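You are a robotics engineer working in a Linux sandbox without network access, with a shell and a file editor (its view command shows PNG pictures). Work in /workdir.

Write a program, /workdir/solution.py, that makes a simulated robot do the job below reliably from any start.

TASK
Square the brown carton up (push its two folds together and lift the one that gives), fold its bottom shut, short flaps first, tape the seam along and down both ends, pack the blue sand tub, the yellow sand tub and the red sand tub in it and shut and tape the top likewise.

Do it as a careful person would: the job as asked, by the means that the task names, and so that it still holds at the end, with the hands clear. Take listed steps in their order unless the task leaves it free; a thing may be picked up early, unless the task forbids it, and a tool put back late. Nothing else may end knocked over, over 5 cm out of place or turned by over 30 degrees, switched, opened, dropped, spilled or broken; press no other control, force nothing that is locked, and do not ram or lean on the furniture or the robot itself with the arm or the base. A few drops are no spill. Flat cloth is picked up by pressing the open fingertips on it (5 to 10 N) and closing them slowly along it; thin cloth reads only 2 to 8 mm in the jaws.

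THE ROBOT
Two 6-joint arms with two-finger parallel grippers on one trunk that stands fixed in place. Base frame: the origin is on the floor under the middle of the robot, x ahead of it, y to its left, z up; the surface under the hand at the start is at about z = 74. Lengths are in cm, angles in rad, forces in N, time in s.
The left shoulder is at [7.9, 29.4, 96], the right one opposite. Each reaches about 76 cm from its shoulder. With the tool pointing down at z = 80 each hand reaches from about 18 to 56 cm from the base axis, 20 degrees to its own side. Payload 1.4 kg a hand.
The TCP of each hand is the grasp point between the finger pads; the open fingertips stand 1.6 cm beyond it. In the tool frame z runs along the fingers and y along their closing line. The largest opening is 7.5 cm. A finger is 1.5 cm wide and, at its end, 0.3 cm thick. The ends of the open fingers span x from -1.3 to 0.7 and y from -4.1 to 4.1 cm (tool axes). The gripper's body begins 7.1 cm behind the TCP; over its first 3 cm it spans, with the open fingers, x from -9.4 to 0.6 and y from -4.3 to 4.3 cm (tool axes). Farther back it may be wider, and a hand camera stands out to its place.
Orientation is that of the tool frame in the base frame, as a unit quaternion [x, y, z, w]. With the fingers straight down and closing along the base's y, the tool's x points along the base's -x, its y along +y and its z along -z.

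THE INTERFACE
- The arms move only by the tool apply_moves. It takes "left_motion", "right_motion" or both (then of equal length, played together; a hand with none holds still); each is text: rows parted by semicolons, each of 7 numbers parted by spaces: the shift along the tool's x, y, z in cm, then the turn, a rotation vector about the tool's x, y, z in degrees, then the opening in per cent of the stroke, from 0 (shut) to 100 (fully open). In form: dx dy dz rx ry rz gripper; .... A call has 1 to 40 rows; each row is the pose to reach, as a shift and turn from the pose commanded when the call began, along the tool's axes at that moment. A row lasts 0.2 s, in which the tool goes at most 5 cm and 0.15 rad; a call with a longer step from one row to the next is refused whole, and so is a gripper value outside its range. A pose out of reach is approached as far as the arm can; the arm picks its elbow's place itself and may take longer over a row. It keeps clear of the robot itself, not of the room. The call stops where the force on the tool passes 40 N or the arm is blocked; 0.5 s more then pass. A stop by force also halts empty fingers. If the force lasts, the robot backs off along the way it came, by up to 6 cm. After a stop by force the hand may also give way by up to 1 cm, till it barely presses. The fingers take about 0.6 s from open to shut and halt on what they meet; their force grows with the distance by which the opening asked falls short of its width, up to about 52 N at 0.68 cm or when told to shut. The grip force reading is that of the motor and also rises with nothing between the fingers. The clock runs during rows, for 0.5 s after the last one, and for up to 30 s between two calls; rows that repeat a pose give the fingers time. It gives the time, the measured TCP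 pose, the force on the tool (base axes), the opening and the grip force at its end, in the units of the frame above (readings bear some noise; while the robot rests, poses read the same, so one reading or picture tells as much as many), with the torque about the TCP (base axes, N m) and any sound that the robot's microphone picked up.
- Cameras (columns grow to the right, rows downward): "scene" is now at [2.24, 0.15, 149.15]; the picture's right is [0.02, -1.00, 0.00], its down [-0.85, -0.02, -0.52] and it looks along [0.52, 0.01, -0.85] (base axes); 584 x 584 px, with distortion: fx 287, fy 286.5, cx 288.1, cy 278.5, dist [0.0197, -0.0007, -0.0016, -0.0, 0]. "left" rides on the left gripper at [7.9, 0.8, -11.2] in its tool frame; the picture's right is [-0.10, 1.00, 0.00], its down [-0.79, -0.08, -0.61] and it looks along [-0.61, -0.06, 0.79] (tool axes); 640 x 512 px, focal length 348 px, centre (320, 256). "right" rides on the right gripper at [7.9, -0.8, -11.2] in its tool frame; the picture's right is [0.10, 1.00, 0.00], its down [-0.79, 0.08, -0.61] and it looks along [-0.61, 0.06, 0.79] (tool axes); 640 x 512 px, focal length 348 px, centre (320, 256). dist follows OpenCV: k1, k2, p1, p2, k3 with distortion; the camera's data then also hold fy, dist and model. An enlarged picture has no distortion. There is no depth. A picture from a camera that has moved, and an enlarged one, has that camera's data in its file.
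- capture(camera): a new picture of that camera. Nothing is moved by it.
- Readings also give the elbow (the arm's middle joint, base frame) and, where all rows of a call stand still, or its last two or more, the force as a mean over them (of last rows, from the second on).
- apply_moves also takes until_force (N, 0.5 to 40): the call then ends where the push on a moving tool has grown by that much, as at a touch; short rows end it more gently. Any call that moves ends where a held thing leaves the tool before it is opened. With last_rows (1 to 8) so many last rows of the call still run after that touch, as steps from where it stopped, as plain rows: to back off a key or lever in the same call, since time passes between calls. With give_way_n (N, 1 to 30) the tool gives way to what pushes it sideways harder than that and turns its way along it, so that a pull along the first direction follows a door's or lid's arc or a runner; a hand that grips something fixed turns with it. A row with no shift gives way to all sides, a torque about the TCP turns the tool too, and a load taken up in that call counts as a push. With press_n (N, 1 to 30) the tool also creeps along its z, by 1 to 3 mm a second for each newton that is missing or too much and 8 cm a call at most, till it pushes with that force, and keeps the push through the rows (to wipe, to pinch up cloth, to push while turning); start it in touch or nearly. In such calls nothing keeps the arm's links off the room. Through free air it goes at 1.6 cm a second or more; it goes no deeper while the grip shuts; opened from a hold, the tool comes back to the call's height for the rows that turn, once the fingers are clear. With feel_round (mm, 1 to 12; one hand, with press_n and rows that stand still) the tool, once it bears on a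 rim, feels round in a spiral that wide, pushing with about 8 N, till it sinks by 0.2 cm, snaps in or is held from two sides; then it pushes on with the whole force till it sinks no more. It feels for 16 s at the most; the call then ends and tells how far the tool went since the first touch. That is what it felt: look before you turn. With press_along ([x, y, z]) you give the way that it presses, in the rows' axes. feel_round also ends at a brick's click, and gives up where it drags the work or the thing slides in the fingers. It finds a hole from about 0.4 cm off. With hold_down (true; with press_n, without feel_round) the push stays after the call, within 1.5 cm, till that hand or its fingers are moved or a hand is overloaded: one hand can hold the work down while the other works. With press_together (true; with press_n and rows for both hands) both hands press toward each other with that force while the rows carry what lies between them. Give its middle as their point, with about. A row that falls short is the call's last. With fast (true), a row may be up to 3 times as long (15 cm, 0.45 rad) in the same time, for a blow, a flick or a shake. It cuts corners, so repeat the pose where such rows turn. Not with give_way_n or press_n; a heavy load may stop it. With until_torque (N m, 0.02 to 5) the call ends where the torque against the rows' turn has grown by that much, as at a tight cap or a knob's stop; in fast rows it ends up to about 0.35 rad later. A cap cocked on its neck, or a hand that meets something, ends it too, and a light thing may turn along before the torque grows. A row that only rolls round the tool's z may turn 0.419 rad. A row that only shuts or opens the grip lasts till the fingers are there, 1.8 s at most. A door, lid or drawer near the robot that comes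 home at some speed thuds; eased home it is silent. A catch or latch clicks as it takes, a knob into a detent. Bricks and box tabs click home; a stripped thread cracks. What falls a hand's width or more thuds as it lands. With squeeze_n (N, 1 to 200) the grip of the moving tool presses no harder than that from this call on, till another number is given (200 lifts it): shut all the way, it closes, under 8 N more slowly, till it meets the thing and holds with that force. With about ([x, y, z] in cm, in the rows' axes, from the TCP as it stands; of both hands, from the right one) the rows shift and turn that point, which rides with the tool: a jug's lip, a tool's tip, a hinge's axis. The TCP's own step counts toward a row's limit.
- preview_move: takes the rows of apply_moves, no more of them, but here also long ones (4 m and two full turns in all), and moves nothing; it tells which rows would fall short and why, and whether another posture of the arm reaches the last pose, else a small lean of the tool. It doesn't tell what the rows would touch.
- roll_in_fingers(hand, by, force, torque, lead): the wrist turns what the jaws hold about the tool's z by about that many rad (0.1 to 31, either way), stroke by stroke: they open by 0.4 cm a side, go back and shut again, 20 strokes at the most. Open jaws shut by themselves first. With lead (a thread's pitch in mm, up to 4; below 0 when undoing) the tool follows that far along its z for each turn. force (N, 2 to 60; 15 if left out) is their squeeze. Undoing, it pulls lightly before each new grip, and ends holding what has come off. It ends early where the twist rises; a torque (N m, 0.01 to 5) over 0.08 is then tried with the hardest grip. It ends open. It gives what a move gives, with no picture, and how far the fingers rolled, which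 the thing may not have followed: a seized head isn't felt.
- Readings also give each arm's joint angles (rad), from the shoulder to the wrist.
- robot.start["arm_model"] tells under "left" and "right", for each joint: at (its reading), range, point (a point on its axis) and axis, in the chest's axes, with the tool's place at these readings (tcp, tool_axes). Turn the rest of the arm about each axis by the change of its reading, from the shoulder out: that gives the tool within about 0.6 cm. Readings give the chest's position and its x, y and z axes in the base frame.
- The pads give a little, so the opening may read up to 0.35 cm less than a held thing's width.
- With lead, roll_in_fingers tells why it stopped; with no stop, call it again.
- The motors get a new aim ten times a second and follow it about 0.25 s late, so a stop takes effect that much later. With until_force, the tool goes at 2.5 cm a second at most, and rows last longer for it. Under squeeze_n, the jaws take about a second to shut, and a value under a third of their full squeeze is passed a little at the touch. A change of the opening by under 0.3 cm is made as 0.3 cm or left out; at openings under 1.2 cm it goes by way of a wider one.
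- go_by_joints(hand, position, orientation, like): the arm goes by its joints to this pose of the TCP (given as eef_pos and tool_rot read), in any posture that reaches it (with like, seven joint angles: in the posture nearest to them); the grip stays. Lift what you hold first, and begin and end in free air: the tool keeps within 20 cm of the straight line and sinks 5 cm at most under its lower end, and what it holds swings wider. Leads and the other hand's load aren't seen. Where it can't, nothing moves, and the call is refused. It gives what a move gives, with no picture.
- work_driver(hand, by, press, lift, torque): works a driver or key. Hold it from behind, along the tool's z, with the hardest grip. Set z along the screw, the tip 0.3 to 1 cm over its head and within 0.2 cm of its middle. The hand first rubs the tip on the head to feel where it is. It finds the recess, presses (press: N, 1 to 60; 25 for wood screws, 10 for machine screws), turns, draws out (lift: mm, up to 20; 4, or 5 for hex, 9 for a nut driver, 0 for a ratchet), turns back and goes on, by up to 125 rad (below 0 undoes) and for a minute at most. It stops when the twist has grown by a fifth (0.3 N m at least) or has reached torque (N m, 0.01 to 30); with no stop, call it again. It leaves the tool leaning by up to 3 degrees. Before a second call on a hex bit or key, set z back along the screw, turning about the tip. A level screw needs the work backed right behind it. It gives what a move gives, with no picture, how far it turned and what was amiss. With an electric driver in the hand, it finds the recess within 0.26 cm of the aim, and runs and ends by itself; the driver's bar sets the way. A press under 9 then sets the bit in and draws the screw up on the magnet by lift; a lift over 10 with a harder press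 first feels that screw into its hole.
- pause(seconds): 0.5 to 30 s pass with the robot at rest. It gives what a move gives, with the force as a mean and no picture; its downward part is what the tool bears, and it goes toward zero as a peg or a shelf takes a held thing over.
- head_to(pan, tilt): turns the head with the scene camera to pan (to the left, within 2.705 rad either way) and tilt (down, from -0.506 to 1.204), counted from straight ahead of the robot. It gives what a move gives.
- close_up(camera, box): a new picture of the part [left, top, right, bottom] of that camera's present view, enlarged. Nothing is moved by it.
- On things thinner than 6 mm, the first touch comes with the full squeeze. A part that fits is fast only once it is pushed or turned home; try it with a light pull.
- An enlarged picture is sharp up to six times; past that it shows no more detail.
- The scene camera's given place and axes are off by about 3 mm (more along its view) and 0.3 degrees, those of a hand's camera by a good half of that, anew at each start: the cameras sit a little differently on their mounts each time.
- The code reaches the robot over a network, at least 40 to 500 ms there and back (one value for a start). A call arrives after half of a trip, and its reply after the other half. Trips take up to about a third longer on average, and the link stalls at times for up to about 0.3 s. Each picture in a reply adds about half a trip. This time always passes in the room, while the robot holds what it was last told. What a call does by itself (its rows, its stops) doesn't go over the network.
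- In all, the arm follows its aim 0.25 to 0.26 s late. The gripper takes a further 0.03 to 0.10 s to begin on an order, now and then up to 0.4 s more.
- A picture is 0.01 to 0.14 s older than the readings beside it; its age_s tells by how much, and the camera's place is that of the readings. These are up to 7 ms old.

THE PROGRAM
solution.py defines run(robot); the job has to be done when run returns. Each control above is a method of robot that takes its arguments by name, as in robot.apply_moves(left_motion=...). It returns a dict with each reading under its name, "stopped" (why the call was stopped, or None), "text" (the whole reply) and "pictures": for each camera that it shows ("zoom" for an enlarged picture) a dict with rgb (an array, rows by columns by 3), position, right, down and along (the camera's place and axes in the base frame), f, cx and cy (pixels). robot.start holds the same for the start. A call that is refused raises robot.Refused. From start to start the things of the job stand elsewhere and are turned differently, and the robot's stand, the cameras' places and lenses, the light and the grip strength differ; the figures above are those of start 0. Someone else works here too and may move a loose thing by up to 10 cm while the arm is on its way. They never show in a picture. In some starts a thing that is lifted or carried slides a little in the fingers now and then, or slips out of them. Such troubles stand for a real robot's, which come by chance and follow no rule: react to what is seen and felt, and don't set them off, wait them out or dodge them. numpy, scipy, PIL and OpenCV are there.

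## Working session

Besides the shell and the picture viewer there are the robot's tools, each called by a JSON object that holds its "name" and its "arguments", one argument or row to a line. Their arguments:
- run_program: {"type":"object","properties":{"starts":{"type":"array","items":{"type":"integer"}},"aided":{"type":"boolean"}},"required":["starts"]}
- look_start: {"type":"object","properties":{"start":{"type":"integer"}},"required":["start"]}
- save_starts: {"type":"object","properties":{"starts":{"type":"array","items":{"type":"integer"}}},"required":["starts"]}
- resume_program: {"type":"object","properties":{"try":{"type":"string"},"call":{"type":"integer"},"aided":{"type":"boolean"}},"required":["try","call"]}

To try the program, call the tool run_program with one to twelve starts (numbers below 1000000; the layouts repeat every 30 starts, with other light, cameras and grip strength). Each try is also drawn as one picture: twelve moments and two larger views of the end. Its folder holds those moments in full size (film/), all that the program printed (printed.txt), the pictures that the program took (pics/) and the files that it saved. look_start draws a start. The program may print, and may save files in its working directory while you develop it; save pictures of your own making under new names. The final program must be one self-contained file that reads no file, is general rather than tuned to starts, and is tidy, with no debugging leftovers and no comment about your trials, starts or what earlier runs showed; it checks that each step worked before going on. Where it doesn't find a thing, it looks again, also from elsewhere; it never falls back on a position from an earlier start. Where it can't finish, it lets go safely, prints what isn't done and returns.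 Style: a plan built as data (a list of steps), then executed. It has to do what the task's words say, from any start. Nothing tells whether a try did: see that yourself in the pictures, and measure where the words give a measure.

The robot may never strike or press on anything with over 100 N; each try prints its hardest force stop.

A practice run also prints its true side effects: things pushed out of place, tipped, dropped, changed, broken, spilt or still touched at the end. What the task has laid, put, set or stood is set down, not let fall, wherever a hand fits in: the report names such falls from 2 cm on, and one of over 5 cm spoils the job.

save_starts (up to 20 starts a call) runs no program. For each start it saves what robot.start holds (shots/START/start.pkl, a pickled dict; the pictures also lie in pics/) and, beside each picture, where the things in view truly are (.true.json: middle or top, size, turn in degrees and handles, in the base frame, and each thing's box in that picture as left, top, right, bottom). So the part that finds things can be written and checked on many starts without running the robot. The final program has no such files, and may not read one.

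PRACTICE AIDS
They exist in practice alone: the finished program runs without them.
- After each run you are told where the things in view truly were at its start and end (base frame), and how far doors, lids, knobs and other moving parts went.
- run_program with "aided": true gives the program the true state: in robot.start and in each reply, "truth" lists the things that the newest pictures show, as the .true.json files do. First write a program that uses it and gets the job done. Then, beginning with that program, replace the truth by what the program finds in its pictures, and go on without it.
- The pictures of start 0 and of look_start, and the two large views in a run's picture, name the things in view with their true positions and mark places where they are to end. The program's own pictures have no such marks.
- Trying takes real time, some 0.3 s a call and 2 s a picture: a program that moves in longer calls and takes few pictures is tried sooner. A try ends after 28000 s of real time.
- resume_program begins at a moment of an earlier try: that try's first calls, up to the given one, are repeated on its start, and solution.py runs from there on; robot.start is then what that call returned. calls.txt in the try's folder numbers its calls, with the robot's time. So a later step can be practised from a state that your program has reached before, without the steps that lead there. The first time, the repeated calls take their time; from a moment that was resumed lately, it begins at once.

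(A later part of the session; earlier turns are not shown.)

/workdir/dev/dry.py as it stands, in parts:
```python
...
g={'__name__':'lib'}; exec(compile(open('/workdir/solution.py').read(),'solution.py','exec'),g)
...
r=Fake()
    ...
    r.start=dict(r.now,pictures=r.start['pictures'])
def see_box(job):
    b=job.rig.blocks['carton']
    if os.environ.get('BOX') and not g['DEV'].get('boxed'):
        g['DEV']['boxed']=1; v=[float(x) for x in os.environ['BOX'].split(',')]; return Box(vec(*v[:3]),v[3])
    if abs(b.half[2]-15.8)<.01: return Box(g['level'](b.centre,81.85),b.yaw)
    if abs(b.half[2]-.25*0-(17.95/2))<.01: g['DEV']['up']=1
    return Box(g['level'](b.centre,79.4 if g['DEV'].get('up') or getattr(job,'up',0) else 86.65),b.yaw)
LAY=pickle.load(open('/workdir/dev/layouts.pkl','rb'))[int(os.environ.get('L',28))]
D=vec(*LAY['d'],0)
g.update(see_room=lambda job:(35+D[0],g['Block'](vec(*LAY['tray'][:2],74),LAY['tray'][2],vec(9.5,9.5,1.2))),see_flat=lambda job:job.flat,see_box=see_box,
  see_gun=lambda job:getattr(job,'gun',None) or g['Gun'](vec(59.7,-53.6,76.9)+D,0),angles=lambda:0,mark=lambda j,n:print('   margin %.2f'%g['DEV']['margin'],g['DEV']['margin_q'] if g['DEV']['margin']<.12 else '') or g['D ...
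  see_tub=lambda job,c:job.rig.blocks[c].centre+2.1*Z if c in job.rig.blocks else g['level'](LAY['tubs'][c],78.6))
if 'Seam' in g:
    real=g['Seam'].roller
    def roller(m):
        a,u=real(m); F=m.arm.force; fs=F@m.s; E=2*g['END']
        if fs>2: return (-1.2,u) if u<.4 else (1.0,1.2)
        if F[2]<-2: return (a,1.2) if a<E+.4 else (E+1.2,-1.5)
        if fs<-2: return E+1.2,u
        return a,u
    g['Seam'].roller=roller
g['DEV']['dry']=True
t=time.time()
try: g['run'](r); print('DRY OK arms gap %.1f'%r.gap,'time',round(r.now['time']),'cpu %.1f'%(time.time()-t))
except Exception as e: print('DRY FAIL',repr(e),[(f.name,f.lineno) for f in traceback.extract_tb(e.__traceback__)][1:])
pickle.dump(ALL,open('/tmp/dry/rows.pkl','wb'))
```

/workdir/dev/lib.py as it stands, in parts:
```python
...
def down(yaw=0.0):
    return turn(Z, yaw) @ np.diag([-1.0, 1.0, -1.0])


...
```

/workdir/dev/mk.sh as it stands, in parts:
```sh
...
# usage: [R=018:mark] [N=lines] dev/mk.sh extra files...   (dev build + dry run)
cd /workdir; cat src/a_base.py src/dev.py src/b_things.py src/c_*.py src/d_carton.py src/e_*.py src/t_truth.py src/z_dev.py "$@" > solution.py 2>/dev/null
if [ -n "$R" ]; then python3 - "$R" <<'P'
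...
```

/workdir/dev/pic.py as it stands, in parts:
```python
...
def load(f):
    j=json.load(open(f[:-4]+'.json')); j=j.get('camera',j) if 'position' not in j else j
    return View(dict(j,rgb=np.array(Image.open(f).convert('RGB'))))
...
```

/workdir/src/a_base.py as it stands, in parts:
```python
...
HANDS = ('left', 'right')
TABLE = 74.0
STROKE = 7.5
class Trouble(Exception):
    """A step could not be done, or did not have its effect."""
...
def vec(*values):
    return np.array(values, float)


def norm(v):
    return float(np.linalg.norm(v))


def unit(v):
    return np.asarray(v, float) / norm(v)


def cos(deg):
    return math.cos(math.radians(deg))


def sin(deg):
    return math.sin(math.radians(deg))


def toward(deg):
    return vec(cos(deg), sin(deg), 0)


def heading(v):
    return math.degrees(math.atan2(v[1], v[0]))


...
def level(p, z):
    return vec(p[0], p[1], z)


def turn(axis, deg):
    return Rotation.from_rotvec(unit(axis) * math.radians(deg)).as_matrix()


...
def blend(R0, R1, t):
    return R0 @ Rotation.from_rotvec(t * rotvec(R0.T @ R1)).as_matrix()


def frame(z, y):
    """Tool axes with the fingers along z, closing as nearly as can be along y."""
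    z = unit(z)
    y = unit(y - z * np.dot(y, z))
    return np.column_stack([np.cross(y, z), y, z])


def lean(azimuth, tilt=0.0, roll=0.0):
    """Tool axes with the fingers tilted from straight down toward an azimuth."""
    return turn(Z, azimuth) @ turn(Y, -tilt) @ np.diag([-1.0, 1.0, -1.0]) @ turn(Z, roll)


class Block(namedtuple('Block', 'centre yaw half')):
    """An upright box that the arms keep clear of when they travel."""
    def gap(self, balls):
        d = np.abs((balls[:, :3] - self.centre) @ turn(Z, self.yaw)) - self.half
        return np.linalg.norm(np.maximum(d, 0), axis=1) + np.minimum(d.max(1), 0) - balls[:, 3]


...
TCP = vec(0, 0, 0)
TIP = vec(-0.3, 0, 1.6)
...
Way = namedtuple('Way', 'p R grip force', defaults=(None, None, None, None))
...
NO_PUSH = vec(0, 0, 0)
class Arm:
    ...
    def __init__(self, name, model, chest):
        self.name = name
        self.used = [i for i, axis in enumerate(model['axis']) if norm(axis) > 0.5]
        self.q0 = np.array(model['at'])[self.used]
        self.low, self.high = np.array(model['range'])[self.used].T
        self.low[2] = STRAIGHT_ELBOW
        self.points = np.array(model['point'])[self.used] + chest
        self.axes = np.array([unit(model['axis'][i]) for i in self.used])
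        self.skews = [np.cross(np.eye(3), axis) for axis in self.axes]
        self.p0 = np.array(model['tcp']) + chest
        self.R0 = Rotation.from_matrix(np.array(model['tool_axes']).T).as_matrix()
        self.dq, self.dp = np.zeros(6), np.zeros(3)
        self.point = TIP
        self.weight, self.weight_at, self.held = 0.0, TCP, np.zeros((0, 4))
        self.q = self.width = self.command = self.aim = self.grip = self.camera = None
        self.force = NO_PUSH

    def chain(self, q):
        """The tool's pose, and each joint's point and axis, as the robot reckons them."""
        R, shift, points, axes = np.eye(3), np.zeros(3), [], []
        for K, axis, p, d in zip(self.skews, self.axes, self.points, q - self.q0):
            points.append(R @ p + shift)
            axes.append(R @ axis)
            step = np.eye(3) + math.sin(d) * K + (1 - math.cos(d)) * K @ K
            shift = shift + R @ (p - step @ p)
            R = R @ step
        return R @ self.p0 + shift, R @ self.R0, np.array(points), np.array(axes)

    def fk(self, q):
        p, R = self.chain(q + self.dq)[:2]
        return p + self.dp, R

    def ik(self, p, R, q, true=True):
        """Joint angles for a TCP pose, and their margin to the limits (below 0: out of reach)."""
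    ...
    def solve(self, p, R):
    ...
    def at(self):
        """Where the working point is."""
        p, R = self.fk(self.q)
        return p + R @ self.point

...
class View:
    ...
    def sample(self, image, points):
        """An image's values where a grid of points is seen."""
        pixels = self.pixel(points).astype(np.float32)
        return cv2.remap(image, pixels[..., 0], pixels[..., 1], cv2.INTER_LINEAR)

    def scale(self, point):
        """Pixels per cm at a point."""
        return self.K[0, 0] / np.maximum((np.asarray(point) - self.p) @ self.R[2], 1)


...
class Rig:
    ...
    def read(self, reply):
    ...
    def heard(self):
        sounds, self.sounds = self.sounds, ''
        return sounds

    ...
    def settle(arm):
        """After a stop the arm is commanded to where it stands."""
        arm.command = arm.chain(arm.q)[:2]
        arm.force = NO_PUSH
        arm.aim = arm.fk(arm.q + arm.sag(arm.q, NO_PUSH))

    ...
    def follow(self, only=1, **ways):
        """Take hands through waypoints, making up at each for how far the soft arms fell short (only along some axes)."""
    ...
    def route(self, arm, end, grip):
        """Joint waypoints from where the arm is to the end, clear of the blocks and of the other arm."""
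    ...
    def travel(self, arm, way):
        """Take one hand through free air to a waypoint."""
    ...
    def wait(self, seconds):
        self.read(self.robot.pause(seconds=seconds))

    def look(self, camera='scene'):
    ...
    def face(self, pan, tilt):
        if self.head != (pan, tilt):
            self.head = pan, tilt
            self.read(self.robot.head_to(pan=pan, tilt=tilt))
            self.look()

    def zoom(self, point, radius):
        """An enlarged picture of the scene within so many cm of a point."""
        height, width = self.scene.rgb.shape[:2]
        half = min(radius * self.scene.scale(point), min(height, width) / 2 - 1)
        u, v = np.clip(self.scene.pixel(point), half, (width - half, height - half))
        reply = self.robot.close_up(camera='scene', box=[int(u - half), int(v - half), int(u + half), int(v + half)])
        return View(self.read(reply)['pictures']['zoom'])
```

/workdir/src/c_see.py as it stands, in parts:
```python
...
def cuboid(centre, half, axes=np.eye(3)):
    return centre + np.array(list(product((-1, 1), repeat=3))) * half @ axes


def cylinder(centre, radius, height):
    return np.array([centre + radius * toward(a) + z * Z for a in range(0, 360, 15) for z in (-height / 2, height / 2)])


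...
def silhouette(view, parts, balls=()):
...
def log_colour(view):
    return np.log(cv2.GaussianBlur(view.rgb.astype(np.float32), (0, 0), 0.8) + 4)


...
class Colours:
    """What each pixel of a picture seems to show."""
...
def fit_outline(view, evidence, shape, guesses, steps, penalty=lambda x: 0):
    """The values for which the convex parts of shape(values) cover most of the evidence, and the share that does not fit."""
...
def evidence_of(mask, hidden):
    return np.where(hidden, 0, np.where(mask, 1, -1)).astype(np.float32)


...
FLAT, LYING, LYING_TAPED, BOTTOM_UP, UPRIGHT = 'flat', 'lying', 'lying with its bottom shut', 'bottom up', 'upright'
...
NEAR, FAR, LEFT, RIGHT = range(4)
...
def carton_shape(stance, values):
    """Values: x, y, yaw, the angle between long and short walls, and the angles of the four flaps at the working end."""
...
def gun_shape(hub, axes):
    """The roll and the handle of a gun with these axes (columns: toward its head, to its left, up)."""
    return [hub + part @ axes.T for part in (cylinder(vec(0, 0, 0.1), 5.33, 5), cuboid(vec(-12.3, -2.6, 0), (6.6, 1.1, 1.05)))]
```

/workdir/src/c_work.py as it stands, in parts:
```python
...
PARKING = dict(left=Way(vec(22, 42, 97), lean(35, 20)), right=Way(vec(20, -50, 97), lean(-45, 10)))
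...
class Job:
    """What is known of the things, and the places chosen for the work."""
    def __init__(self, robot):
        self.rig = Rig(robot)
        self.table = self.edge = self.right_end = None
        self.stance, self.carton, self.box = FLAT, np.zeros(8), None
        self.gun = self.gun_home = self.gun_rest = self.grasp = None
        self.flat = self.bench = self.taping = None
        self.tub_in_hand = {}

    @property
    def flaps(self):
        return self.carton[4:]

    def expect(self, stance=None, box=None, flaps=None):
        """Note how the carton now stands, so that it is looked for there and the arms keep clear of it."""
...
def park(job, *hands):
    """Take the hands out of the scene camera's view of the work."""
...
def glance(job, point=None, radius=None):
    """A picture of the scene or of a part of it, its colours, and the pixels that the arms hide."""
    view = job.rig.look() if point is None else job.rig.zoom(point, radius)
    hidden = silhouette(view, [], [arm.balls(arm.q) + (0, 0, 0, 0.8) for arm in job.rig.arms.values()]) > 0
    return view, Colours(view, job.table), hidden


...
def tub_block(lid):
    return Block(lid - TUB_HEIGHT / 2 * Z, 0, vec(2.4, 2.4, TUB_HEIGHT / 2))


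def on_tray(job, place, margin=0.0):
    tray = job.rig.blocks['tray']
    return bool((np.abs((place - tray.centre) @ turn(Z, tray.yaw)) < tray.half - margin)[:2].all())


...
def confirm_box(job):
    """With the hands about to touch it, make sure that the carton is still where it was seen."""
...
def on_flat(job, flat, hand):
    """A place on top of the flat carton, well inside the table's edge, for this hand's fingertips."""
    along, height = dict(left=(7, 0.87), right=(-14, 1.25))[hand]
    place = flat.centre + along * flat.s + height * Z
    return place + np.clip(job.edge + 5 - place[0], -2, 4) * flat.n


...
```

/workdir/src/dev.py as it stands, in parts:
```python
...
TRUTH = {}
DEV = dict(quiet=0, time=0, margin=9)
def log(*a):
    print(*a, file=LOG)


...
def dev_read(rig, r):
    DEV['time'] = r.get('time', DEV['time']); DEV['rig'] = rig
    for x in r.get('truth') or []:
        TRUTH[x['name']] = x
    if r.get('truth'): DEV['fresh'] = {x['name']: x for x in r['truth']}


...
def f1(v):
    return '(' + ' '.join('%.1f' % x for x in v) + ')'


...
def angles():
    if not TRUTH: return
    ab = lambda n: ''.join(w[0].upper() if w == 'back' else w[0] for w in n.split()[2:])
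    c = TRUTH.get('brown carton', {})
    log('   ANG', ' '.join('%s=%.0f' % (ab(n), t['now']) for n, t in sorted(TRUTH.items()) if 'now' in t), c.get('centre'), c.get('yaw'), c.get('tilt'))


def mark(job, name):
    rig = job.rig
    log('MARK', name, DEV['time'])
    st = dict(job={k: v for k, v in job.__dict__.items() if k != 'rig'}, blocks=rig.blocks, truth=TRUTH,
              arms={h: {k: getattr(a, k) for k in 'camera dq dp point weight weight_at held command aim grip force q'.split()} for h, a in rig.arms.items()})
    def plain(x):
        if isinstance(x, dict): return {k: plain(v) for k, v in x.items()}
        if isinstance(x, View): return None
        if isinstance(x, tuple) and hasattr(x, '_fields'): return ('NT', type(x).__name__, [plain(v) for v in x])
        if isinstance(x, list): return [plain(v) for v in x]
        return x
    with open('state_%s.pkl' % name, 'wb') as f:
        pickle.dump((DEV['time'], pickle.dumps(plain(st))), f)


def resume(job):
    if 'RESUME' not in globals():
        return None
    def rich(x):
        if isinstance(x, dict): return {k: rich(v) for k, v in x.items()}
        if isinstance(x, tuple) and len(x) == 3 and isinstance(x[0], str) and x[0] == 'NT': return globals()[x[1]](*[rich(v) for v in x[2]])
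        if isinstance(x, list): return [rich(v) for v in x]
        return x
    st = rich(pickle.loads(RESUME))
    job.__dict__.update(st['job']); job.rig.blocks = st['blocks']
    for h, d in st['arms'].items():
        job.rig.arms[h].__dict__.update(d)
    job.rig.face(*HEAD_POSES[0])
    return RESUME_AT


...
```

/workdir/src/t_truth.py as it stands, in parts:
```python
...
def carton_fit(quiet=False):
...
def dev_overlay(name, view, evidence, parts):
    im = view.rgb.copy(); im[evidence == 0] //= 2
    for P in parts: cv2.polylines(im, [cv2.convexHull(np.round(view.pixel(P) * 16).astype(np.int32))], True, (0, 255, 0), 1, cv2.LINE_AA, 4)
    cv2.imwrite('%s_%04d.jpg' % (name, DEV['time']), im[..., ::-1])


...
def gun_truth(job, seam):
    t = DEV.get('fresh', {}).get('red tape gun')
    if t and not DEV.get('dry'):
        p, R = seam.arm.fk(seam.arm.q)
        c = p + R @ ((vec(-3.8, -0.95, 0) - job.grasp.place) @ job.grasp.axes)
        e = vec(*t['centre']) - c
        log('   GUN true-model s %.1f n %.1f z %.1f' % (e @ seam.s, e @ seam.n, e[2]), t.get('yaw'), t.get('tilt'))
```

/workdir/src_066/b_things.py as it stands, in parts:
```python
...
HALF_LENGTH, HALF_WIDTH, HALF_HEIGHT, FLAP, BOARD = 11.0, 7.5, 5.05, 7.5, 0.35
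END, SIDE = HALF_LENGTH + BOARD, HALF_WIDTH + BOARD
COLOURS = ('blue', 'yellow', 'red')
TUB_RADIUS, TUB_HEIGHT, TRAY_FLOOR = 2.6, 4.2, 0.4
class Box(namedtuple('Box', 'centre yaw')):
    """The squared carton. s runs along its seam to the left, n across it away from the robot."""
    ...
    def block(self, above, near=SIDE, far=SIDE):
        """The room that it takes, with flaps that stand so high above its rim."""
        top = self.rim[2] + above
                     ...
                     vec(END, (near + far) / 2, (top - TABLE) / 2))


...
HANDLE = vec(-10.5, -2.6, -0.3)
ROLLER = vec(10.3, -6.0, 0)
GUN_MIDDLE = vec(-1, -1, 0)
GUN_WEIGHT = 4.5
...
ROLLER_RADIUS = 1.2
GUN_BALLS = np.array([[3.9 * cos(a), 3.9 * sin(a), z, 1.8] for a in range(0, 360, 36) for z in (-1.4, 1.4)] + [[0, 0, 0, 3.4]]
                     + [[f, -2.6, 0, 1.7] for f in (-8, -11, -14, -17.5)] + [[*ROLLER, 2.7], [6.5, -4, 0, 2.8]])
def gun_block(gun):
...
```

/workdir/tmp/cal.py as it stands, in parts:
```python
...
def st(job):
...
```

```bash
cd /workdir && cat > src/d_carton.py <<'E'


# ---------------------------------------------------------------- squaring and standing the carton

def lies_in_place(job, place, distance, angle):
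    box = see_box(job)
    return norm((box.centre - place.centre)[:2]) < distance and abs(box.yaw - place.yaw) < angle


def flat_is_in_place(job):
    return job.stance != FLAT or lies_in_place(job, job.flat, 1.8, 6)


def slide_flat(job):
    """Press a fingertip of each hand on the flat carton, and draw it to the place where it is squared."""
    if flat_is_in_place(job):
        return
    rig, flat = job.rig, job.box
    rig.left.point = rig.right.point = TIP
    grips = {hand: (on_flat(job, flat, hand) - flat.centre) @ turn(Z, flat.yaw) for hand in HANDS}
    leans = dict(left=(55, -70), right=(25, 0))

    def tips(share, above=0.0, push=0.0):
        centre, yaw = (a + share * (b - a) for a, b in zip(flat, job.flat))
        places = {hand: centre + turn(Z, yaw) @ grips[hand] + above * Z for hand in HANDS}
        return {hand: Way(place, lean(heading(place - rig.arms[hand].points[0]), *leans[hand]), 0, -push * Z)
                for hand, place in places.items()}

    for hand, way in tips(0, 4).items():
        rig.travel(rig.arms[hand], way)
    confirm_box(job)
    rig.move(**tips(0), step=1)
    rig.move(**tips(0, 0, 4))
    path = [tips(share, 0, 4) for share in (0.25, 0.5, 0.75, 1, 1, 1)]
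    rig.follow(only=X + Y, **{hand: [ways[hand] for ways in path] for hand in HANDS})
    rig.move(**{hand: [Way(arm.at(), force=NO_PUSH), Way(arm.at() + 4 * Z)] for hand, arm in rig.arms.items()})
    job.expect(box=job.flat)
    park(job)


def pin_flat(job, place, n):
    """Slide the left fingertips onto the rim by which the lower layer juts out, and press that down."""
    rig, arm = job.rig, job.rig.left
    place = level(place, rig.feel(arm, place) + 0.3)
    rig.follow(only=Z, left=[Way(place + ahead * n) for ahead in (0, 0, 0.6, 1.2, 1.8, 2.4)])
    rig.move(left=Way(place + 3.2 * n - 1.2 * Z), step=0.5)
    landing = arm.at()
    rig.move(left=Way(landing, force=n - 10 * Z))
    log('   PIN', f1(landing - place), f1(arm.at() - landing))  #DEV
    if (arm.at() - landing)[2] < -1.1:
        raise Trouble('the left finger slipped off the flat carton')


def square(job):
    """Hold the flat carton down, push its right fold toward the left one and lift it.

    The creases spring back, so the walls are taken well past upright.
    """
    rig, flat = job.rig, see_box(job)
    middle, s, n = level(flat.centre, TABLE), flat.s, flat.n
    R_left = turn(s, -38) @ lean(flat.yaw - 180, 25)
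    R_right = turn(n, 40) @ turn(s, -27) @ lean(flat.yaw - 90)
    rig.left.point, rig.right.point = vec(0.7, 0, 1.6), vec(0, -3.75, 1.6)
    pin, fold = middle - 1.5 * s - 14.5 * n, middle - 27.2 * s - 1.5 * n
    rig.travel(rig.left, Way(pin + 6 * Z, R_left, 0))
    rig.travel(rig.right, Way(fold + 6 * Z, R_right, 100))
    confirm_box(job)
    rig.move(left=Way(pin + Z), right=Way(fold + Z), step=2)
    fold = level(fold, rig.feel(rig.right, fold))
    rig.move(right=Way(fold - 0.3 * Z))
    pin_flat(job, pin, n)
    rig.move(right=Way(fold + 1.7 * s + 0.2 * Z, force=4 * s), step=0.7)
    angles()  #DEV
    if (rig.right.at() - rig.right.goal()) @ s > 1.2:
        raise Trouble('the flat carton slid from under the left finger')
    hinge = middle - HALF_LENGTH * s + 0.5 * Z - 1.5 * n
    rig.right.point = vec(0, -3.75, 1.2)

    def arc(angle, radius, push):
        out = sin(angle) * Z - cos(angle) * s
        R = R_right @ turn(Y, 15 * np.clip((angle - 70) / 50, 0, 1))
        return Way(hinge + radius * out, R, force=-push * out * max(0, 1 - angle / 90))

    rig.move(right=[arc(a, 14.5, 4) for a in range(5, 91, 5)] + [arc(a, 13.5, 4) for a in range(95, 138, 6)], step=1.5)
    angles()  #DEV
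    rig.wait(6)
    rig.move(right=[arc(a, 13.5, 0) for a in range(130, 65, -10)])
    rig.move(left=[Way(force=NO_PUSH), Way(pin - 2.5 * n + 7 * Z)], right=Way(rig.right.goal() + 4 * Z - 4 * s))
    job.expect(LYING, Box(middle + n, flat.yaw))
    park(job)


def is_square(job):
    see_box(job, (FLAT, LYING))
    return job.stance == LYING and abs(job.carton[3] - 90) < 14


def pinch_board(job, arm):
    job.rig.move(**{arm.name: Way(grip=0)}, hold=2)
    if not 0.05 < arm.width < 0.7:
        raise Trouble('the %s hand has missed the flap' % arm.name)


def stand(job, stance):
    """Pinch the upper flap of the lying carton and tumble it onto its far end."""
    if job.stance == stance:
        return
    rig, arm, box = job.rig, job.rig.right, see_box(job)
    foot = FLAP + 0.15 if stance == BOTTOM_UP else BOARD
    hinge = box.centre - HALF_HEIGHT * box.n + (HALF_WIDTH + BOARD / 2) * Z
    arm.point = TCP

    def pinch(hinge, tilt, yaw):
        R = lean(yaw - 90, tilt, 90)
        return Way(hinge - 5.5 * R[:, 2] - 5 * toward(yaw), R)

    def tumbled(angle):
        return job.bench.centre - SIDE * X + turn(Y, angle) @ vec(-2 * HALF_HEIGHT - foot, 0, HALF_WIDTH + SIDE + BOARD / 2)

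    take = pinch(hinge, 60, box.yaw)
    before = hinge - 6 * box.n - 5 * box.s + Z
    rig.travel(arm, Way(before - 3.5 * box.n + 3 * Z, take.R, 100))
    confirm_box(job)
    rig.move(right=[Way(before), take], step=2)
    pinch_board(job, arm)
    rig.move(right=[pinch(hinge + 6 * Z, 60, box.yaw), pinch(tumbled(55) + 3 * Z - 2 * X, 20, 90)], step=2)
    rig.move(right=[pinch(tumbled(a) - 0.3 * Z - 2 * X, tilt, 90) for a, tilt in ((55, 20), (65, 20), (75, 20), (83, 22), (90, 25))]
             + [pinch(tumbled(90), 25, 90)], step=1.5)
    rig.move(right=Way(grip=60), hold=1)
    rig.move(right=Way(arm.goal() - 6 * arm.aim[1][:, 2]))
    job.expect(stance, job.bench)
    park(job, 'right')


def is_standing(job, stance):
    see_box(job, (stance, LYING if stance == BOTTOM_UP else LYING_TAPED))
    return job.stance == stance


# ---------------------------------------------------------------- folding the flaps

def on_flap(box, inward, angle, radius, off):
    """A point on the flap that folds toward inward: so far from its crease, and so far off its outer face."""
    long = abs(inward @ box.n) > 0.5
    crease = box.rim - (HALF_WIDTH + BOARD / 2) * inward if long else box.rim - BOARD * Z - (HALF_LENGTH + BOARD / 2) * inward
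    return crease + radius * (sin(angle) * inward + cos(angle) * Z) + off * (sin(angle) * Z - cos(angle) * inward)


def folding_push(inward, angle, radius, stiffness, lag=0):
    """The push that a crease of this stiffness (N m / rad) takes; it yields from about 52 degrees on."""
    size = stiffness * math.radians(np.clip(angle, 0, 52)) / radius * 100
    return size * (cos(angle - lag) * inward - sin(angle - lag) * Z)


def pinch_long_flap(box, flap, along, tilt, angle, radius, grip, force):
    """The left hand's place on the near or the far long flap."""
    side = 1 if flap == FAR else -1
    R = turn(box.s, -side * angle) @ lean(box.yaw - 180, tilt)
    return Way(on_flap(box, -side * box.n, angle, radius, 0) + along * box.s, R, grip, force)


def spread(job):
    """Bend both long flaps outward, so that the short ones can pass between them."""
    rig, box = job.rig, see_box(job)
    s, n = box.s, box.n
    rig.left.point, rig.right.point = TCP, TIP
    R_right = lean(box.yaw - 35, 38)

    def pinch(angle, radius=6.0, grip=0, stiffness=0.0):
        return pinch_long_flap(box, NEAR, 6.5, 55, angle, radius, grip, folding_push(-n, -angle, radius, stiffness))

    def tip(angle, radius=6.0, stiffness=0.0):
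        return Way(on_flap(box, -n, angle, radius, -0.6) + 4.5 * s, R_right, 0, folding_push(n, -angle, radius, stiffness))

    rig.travel(rig.left, pinch(-10, 12, 50))
    confirm_box(job)
    rig.move(left=[pinch(0, 9, 50), pinch(0, 6, 50)], step=2)
    pinch_board(job, rig.left)
    rig.travel(rig.right, tip(20, 11))
    rig.move(right=tip(22, 6.5), step=2.5)
    sweep = range(10, -36, -5)
    rig.move(left=[pinch(min(0, a), stiffness=0.45) for a in sweep], right=[tip(a, stiffness=0.5) for a in sweep], step=1, hold=6)
    angles()  #DEV
    rig.move(left=[pinch(-20), pinch(-8), pinch(-8)], right=[tip(-20), tip(20), tip(20, 10.5)], step=2)
    rig.move(left=[pinch(-8, 6, 50), pinch(-8, 6, 50), pinch(-10, 11, 50)], step=2)
    job.expect(flaps=(-11, -8, *job.flaps[LEFT:]))
    park(job)


def is_spread(job):
    see_box(job, scan=(NEAR, FAR))
    return job.flaps[:LEFT].max() < 3


def fold_short_flaps(job):
    """Push both short flaps in at once, well past shut or down to the tubs, so that they stay down."""
    rig, box = job.rig, see_box(job)
    deepest = 140 if job.stance == BOTTOM_UP else 120
    inward = dict(left=-box.s, right=box.s)
    first = dict(left=lean(box.yaw - 155, 42), right=lean(box.yaw - 35, 40))
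    last = dict(left=lean(box.yaw - 135, 40), right=lean(box.yaw - 45, 28))

    def tips(*poses):
        return {hand: [Way(on_flap(box, inward[hand], angle, radius, 0.8), blend(first[hand], last[hand], np.clip((angle - 50) / 60, 0, 1)),
                           0, folding_push(inward[hand], angle, radius, stiffness, 12)) for angle, radius, stiffness in poses]
                for hand in HANDS}

    for hand, (way,) in tips((-15, 11, 0)).items():
        rig.arms[hand].point = TIP
        rig.travel(rig.arms[hand], way)
    confirm_box(job)
    rig.move(**tips((-20, 6.6, 0)))
    rig.follow(**tips(*[(a, 6.0, 0.4) for a in range(0, deepest + 1, 10)]))
    angles()  #DEV
    rig.wait(10)
    rig.move(**tips((110, 6.2, 0.2), (85, 6.2, 0), (30, 7, 0), (10, 10, 0)))
    job.expect(flaps=(*job.flaps[:LEFT], 82, 82))
    park(job)


def short_flaps_are_folded(job):
    see_box(job, scan=(LEFT, RIGHT))
    return job.flaps[LEFT:].min() > 62


def tuck_short_flaps(job, box, pinch):
    """Hold both short flaps down with the open right hand, while the left one draws the near flap over them."""
    rig, s, n = job.rig, box.s, box.n
    R = lean(box.yaw, 26, 90)
    rig.right.point = TIP + 3.9 * np.sign(R[:, 1] @ s) * Y
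    spot = box.rim + 5.2 * s - 1.6 * n - 1.2 * Z
    above = Way(spot + 12 * Z - 5 * s + 2 * n, R, 100)
    rig.travel(rig.right, above)
    rig.move(right=[Way(spot + 7 * Z - 2 * s), Way(spot + 3.5 * Z), Way(spot, force=-5 * Z)], step=1.5)
    angles()  #DEV
    rig.move(left=pinch(34, 0, 2), swing=0.06)
    angles()  #DEV
    rig.move(right=[Way(spot + 3 * Z, force=NO_PUSH), Way(spot + 7 * Z - 2 * s + 0.5 * n), above], step=2)


def fold_long_flap(job, flap):
    """Pinch a long flap by its left end, and keep it folded till its crease has set."""
    rig, arm, box = job.rig, job.rig.left, see_box(job)

    def pinch(angle, grip=0, push=0.0, back=0.0):
        way = pinch_long_flap(box, flap, 9.0, 76, angle, 6.2, grip, -push * Z)
        return way._replace(p=way.p - back * way.R[:, 2])

    first = max(-5, job.flaps[flap])
    arm.point = TCP
    rig.travel(arm, pinch(first, 55, 0, 7))
    confirm_box(job)
    rig.move(left=pinch(first, 55), step=2)
    pinch_board(job, arm)
    if flap == NEAR and first < 20:
        tuck_short_flaps(job, box, pinch)
        first = 34
    rig.move(left=[pinch(angle, 0, 5) for angle in (0, 15, 30, 45, 60, 75, 84) if angle > first], swing=0.06)
    rig.wait(8)
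    angles()  #DEV
    rig.move(left=[pinch(60, 0, 3), pinch(50), pinch(50, 40), pinch(50, 40), pinch(50, 40, 0, 7)], step=2)
    job.flaps[flap] = 46
    job.expect(flaps=(*job.flaps[:LEFT], 88, 88))
    park(job)


def long_flap_is_folded(job, flap):
    see_box(job, scan=(NEAR, FAR))
    return job.flaps[flap] > 33


# ---------------------------------------------------------------- turning the carton

TAPING_YAW = 131


def carry(job, route, axes):
    """Squeeze the carton's end walls between the two shut hands and take it along a route.

    The route lists the middle between the hands, the yaw and the hands' pitch; axes gives both tools' axes for these two.
    """
    rig, squeeze = job.rig, 5
    rig.left.point = rig.right.point = TIP
    walls = [END + 0.2, END + 0.2]

    def hands(middle, yaw, pitch, gap=0.0, push=0.0, back=0.0):
        return [Way(middle + (wall + gap) * out - back * R[:, 2], R, 0, -push * out)
                for wall, out, R in zip(walls, (toward(yaw), -toward(yaw)), axes(yaw, pitch))]

    def go(*poses, **pace):
        rig.move(*map(list, zip(*poses)), **pace)

    def away(middle, yaw, pitch):
        return hands(middle, yaw, np.clip(pitch, 15, 50), 2.5, 0, 5)

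    for arm, way in zip(rig.arms.values(), away(*route[0])):
        rig.travel(arm, way)
    confirm_box(job)
    go(hands(*route[0], 2.5), hands(*route[0]), hands(*route[0], 0, squeeze), step=1.5, hold=2)
    walls[:] = [(arm.at() - route[0][0]) @ toward(route[0][1]) * side for arm, side in zip(rig.arms.values(), (1, -1))]
    log('   WALLS', np.round(walls, 1))  #DEV
    if abs(sum(walls) - 2 * END) > 3.5:
        raise Trouble('the hands have missed the end walls')
    go(hands(*route[0], 0, squeeze))
    for a, b in zip(route, route[1:]):
        count = max(1, int(max(abs(b[1] - a[1]), abs(b[2] - a[2])) / 8))
        go(*[hands(*(x + (y - x) * k / count for x, y in zip(a, b)), 0, squeeze) for k in range(1, count + 1)], step=1.2, swing=0.08)
        carton_fit()  #DEV
    go(hands(*route[-1]), hands(*route[-1], 2.5), away(*route[-1]), step=2)


def is_turned(job, place):
    return lies_in_place(job, getattr(job, place), 3, 8)


def swivel(job, place):
    """Slide and turn the carton on the table. It lags behind the hands, so they turn a little farther."""
    def axes(yaw, pitch):
        s = toward(yaw)
        return lean(yaw - 170, 45, -90), turn(s, -pitch) @ frame(sin(9) * s - cos(9) * Z, toward(yaw - 90))

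    if is_turned(job, place):
        return
    box, place = job.box, getattr(job, place)
    goal = Box(level(place.centre, box.centre[2]), place.yaw + np.clip(place.yaw - box.yaw, -3, 5))
    carry(job, [(b.centre - 3 * b.n + Z, b.yaw, np.interp(b.yaw, (90, TAPING_YAW), (35, 55))) for b in (box, goal)], axes)
    job.expect(box=place)
    park(job)


def against_end(inward, n, splay, pitch):
    """Tool axes that put a finger's rough back on an end wall; the pitch is counted from straight down toward n."""
    return frame(sin(splay) * inward + cos(splay) * (sin(pitch) * n - cos(pitch) * Z), np.cross(Z, n))


def lay_down(job):
    """Tilt the taped carton onto its far edge, draw that edge nearer, and ease the carton over onto a long wall."""
    def axes(yaw, pitch):
        s, n = toward(yaw), toward(yaw - 90)
        return against_end(-s, n, 50, pitch), against_end(s, n, 35, pitch)

    def tilted(edge, yaw, angle, press=0.0):
        lever = turn(toward(yaw), angle) @ ((HALF_HEIGHT + FLAP - 1) * Z - (SIDE + 3) * toward(yaw - 90))
        return edge + lever - press * Z, yaw, 58 - 0.35 * angle

    box = see_box(job)
    goal = vec(max(51, job.bench.centre[0] + 1), job.bench.centre[1], TABLE)
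    first, last = level(box.centre + SIDE * box.n, TABLE), goal - 7 * X
    carry(job, [tilted(first, box.yaw, 0), tilted(first, box.yaw, 18), tilted(last, 90, 22)]
          + [tilted(last, 90, angle, 0.7) for angle in (35, 48, 60, 72)] + [(goal - X + (SIDE + 3.3) * Z, 90, 35)], axes)
    job.expect(LYING_TAPED, Box(goal + 5 * X, 90), (0, 0, 0, 0))
    park(job)


def is_laid_down(job):
    """Standing, the carton has the same outline either way up; only the tape tells which way it is."""
    job.flaps[:] = 0
    see_box(job, (LYING_TAPED, UPRIGHT))
    if job.stance == UPRIGHT:
        job.expect(BOTTOM_UP, flaps=(90, 90, 90, 90))
        if tape_cover(job)[0] < 0.6:
            job.expect(UPRIGHT, flaps=(0, 0, 0, 0))
    return job.stance != BOTTOM_UP
E
cat > src/e_pack.py <<'E'


# ---------------------------------------------------------------- packing

PAD = vec(-0.5, 0, 0.4)
BELOW_LID = 1.0

# The hand is nearly as long as the carton's opening, so it leans for the two outer places.
Slot = namedtuple('Slot', 'along across azimuth tilt')
SLOTS = dict(blue=Slot(0.1, 0.4, 0, 0), yellow=Slot(6.7, -1, 0, 38), red=Slot(-6.7, -1.2, -165, 38))


def at_tub(lid, R, above=0.0, grip=None):
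    return Way(lid + (above - BELOW_LID) * Z, R, grip)


def in_the_way(job, colour):
    return [block for name, block in job.rig.blocks.items() if name not in (colour, 'tray', 'table')]


def tub_grasp(job, arm, colour, lid, tilt):
    """The best tool axes with this tilt for a tub whose lid is at this place, and their merit (below 0: unfit)."""
    blocks = in_the_way(job, colour)
    bearing = heading(lid - arm.points[0])

    def merit(R):
        q, margin = arm.solve(at_tub(lid, R).p - R @ PAD, R)
        if margin < 0.15:
            return -1
        margin = min(margin, arm.ik(at_tub(lid, R, 6).p - R @ PAD, R, q)[1])
        balls = arm.balls(q, 100)
        return min((margin - 0.15) * 8, min(block.gap(balls).min() for block in blocks) - 0.3, 3)

    options = [lean(bearing + off, tilt) for off in (0, 20, -20, 40, -40, 60, -60, 80, -80)]
    merits = [merit(R) for R in options]
    return options[int(np.argmax(merits))], max(merits)


def take_tub(job, arm, colour, lid, R):
    """Come over a tub, centre the fingers on it by the hand's own camera, and lift it."""
    rig = job.rig
    arm.point = PAD
    rig.travel(arm, at_tub(lid, R, 6, 100))
    view = rig.look(arm.name)
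    seen = find_lid(view, getattr(Colours(view, job.table), colour), lid[2], *(lid[:2, None] + (-7, 7)))
    log('   HAND', colour, None if seen is None else f1(seen - lid))  #DEV
    if seen is None or norm(seen - lid) > 2:
        raise Trouble('the %s tub has been moved' % colour)
    rig.move(**{arm.name: [at_tub(seen, R, 3.5), at_tub(seen, R)]}, step=1.5)
    rig.move(**{arm.name: Way(grip=0)}, hold=2)
    if not 4 < arm.width < 5.8:
        raise Trouble('the %s hand has missed the %s tub' % (arm.name, colour))
    del rig.blocks[colour]
    arm.take(1.0, PAD, np.array([[*(PAD - (TUB_HEIGHT / 2 - BELOW_LID) * R[2]), 3.1]]), partial(set_tub_down, job, arm, colour, seen, R))
    rig.move(**{arm.name: at_tub(seen, R, 6)}, step=1.5)


def set_tub_down(job, arm, colour, lid, R):
    rig = job.rig
    rig.travel(arm, at_tub(lid, R, 5))
    rig.move(**{arm.name: at_tub(lid, R, -0.3)}, step=1)
    arm.release()
    rig.move(**{arm.name: Way(grip=100)}, hold=2)
    rig.move(**{arm.name: at_tub(lid, R, 6)})
    rig.blocks[colour] = tub_block(lid)


def passing_places(job, colour):
    """Free places for a tub within reach of both hands, the best first."""
    places = []
    for x, y in product(np.arange(job.edge + 4.5, 52, 2), range(-10, 11, 2)):
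        ball = np.array([[x, y, TABLE, TUB_RADIUS]])
        inside = on_tray(job, ball[0, :3], 4.5)
        room = min(block.gap(ball).min() for block in in_the_way(job, colour))
        if (inside or job.rig.blocks['tray'].gap(ball)[0] > 1.2) and room > 2:
            places.append((0.2 * math.hypot(x - 38, y) - 0.5 * min(room, 7), vec(x, y, TABLE + TUB_HEIGHT + TRAY_FLOOR * inside)))
    return [place for _, place in sorted(places, key=lambda p: p[0])]


def pass_tub(job, colour, lid):
    """Have the left hand put a tub where the right hand can take it."""
    left, right = job.rig.left, job.rig.right
    takes = [(tilt, *tub_grasp(job, left, colour, lid, tilt)) for tilt in (20, 35, 5)]
    best, choice = 0, None
    for place in passing_places(job, colour)[:12]:
        onward = tub_grasp(job, right, colour, place, SLOTS[colour].tilt)[1]
        for tilt, take, merit in takes:
            if min(onward, merit) > best:
                put, other = tub_grasp(job, left, colour, place, tilt)
                if other > best:
                    best, choice = min(onward, merit, other), (take, place, put)
        if best > 1.5:
            break
    if choice is None:
        raise Trouble('there is no place to pass the %s tub' % colour)
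    take, place, put = choice
    log('   pass', colour, f1(lid), f1(place), best)  #DEV
    take_tub(job, left, colour, lid, take)
    set_tub_down(job, left, colour, place, put)
    park(job, 'left')


def pack(job, colour):
    """Set a tub down in the carton."""
    rig, arm, slot = job.rig, job.rig.right, SLOTS[colour]
    box = see_box(job)
    for other in COLOURS[COLOURS.index(colour) + 1:]:
        see_tub(job, other)
    lid = see_tub(job, colour)
    R, merit = tub_grasp(job, arm, colour, lid, slot.tilt)
    log('   direct', colour, merit)  #DEV
    if merit < 1:
        pass_tub(job, colour, lid)
        lid = see_tub(job, colour)
        R, merit = tub_grasp(job, arm, colour, lid, slot.tilt)
    take_tub(job, arm, colour, lid, R)

    def inside(height, shift=0.0, forward=0):
        place = level(box.centre + (slot.along + shift) * box.s + slot.across * box.n, TABLE + 2 * BOARD + TUB_HEIGHT)
        return at_tub(place, turn(box.s, -forward) @ lean(box.yaw + slot.azimuth, slot.tilt), height)

    aside = 0 if slot.tilt else 1
    way = [inside(20, -2.3 * aside - 0.4 * slot.along, 15), inside(14, -2.3 * aside, 8), inside(6.3, -2.3 * aside),
           inside(5.3, 0.4 * aside), inside(2.5, 0.4 * aside)]
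    rig.travel(arm, way[0])
    confirm_box(job)
    rig.move(right=way[1:], step=1.5)
    rig.move(right=inside(-0.3), step=0.8)
    carton_fit()  #DEV
    arm.release()
    rig.move(right=Way(grip=88), hold=2)
    rig.move(right=way[::-1], step=2)
    park(job, 'right')
    log('   TUB', TRUTH.get(colour + ' sand tub', {}).get('centre'), TRUTH.get(colour + ' sand tub', {}).get('tilt'))  #DEV


def is_packed(job, colour):
    """A tub is in the carton if it is seen there, or if it is hidden by the near wall and nowhere else."""
    box = see_box(job)
    view, colours, _ = glance(job, box.rim, 16)
    opening = silhouette(view, [cuboid(box.rim + FLAP * Z, (HALF_LENGTH, HALF_WIDTH, 0), turn(Z, box.yaw).T)]) > 0
    area = (getattr(colours, colour) & opening).sum() / view.scale(box.rim) ** 2
    log('   PACKED', colour, '%.1f' % area)  #DEV
    if area > 1.5:
        return True
    try:
        see_tub(job, colour)
    except Trouble:
        return True
    return False
E
cat > src/e_tape.py <<'E'


# ---------------------------------------------------------------- the tape gun

Grasp = namedtuple('Grasp', 'place axes')
Grasp.__doc__ = "The TCP and the tool axes in the gun's own axes."


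def handle_grasp(tilt, reverse=False):
    return Grasp(HANDLE, frame(vec(sin(tilt), 0, -cos(tilt)), -Y if reverse else Y))


# Only with the hand the other way round can the roller be brought to both ends of the carton.
TAPING = handle_grasp(15, reverse=True)


def at_handle(gun, grasp, above=0.0, back=0.0, grip=None):
    R = turn(Z, gun.yaw) @ grasp.axes
    return Way(gun.hub + turn(Z, gun.yaw) @ grasp.place + above * Z - back * R[:, 2], R, grip)


def hold_gun(job, grasp):
    job.grasp = grasp
    job.rig.right.take(GUN_WEIGHT, (GUN_MIDDLE - grasp.place) @ grasp.axes,
                       np.c_[(GUN_BALLS[:, :3] - grasp.place) @ grasp.axes, GUN_BALLS[:, 3]], partial(lay_gun, job, job.gun))


def take_gun(job, grasp):
    """Come over the gun's handle, centre the fingers on it by the hand's own camera, and lift it."""
    rig, arm = job.rig, job.rig.right
    arm.point = TCP
    rig.travel(arm, at_handle(job.gun, grasp, 0, 7, 80))
    view = rig.look('right')
    beside = np.linspace(-4, 4, 41)
    top = job.gun.hub + np.array([[HANDLE + vec(f, l, 1.3) for l in beside] for f in (-2, -1, 0, 1, 2)]) @ turn(Z, job.gun.yaw).T
    red = view.sample(Colours(view, job.table).red.astype(np.float32), top).mean(0) > 0.5
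    log('   HAND gun', red.sum() * 0.2, beside[red].mean() if red.any() else None)  #DEV
    if not 8 < red.sum() < 20 or abs(beside[red].mean()) > 1.8:
        raise Trouble('the tape gun has been moved')
    gun = job.gun._replace(hub=job.gun.hub + beside[red].mean() * toward(job.gun.yaw + 90))
    rig.move(right=[at_handle(gun, grasp, 0, 4), at_handle(gun, grasp)], step=2)
    rig.move(right=Way(grip=0), hold=2)
    if not 1.6 < arm.width < 2.9:
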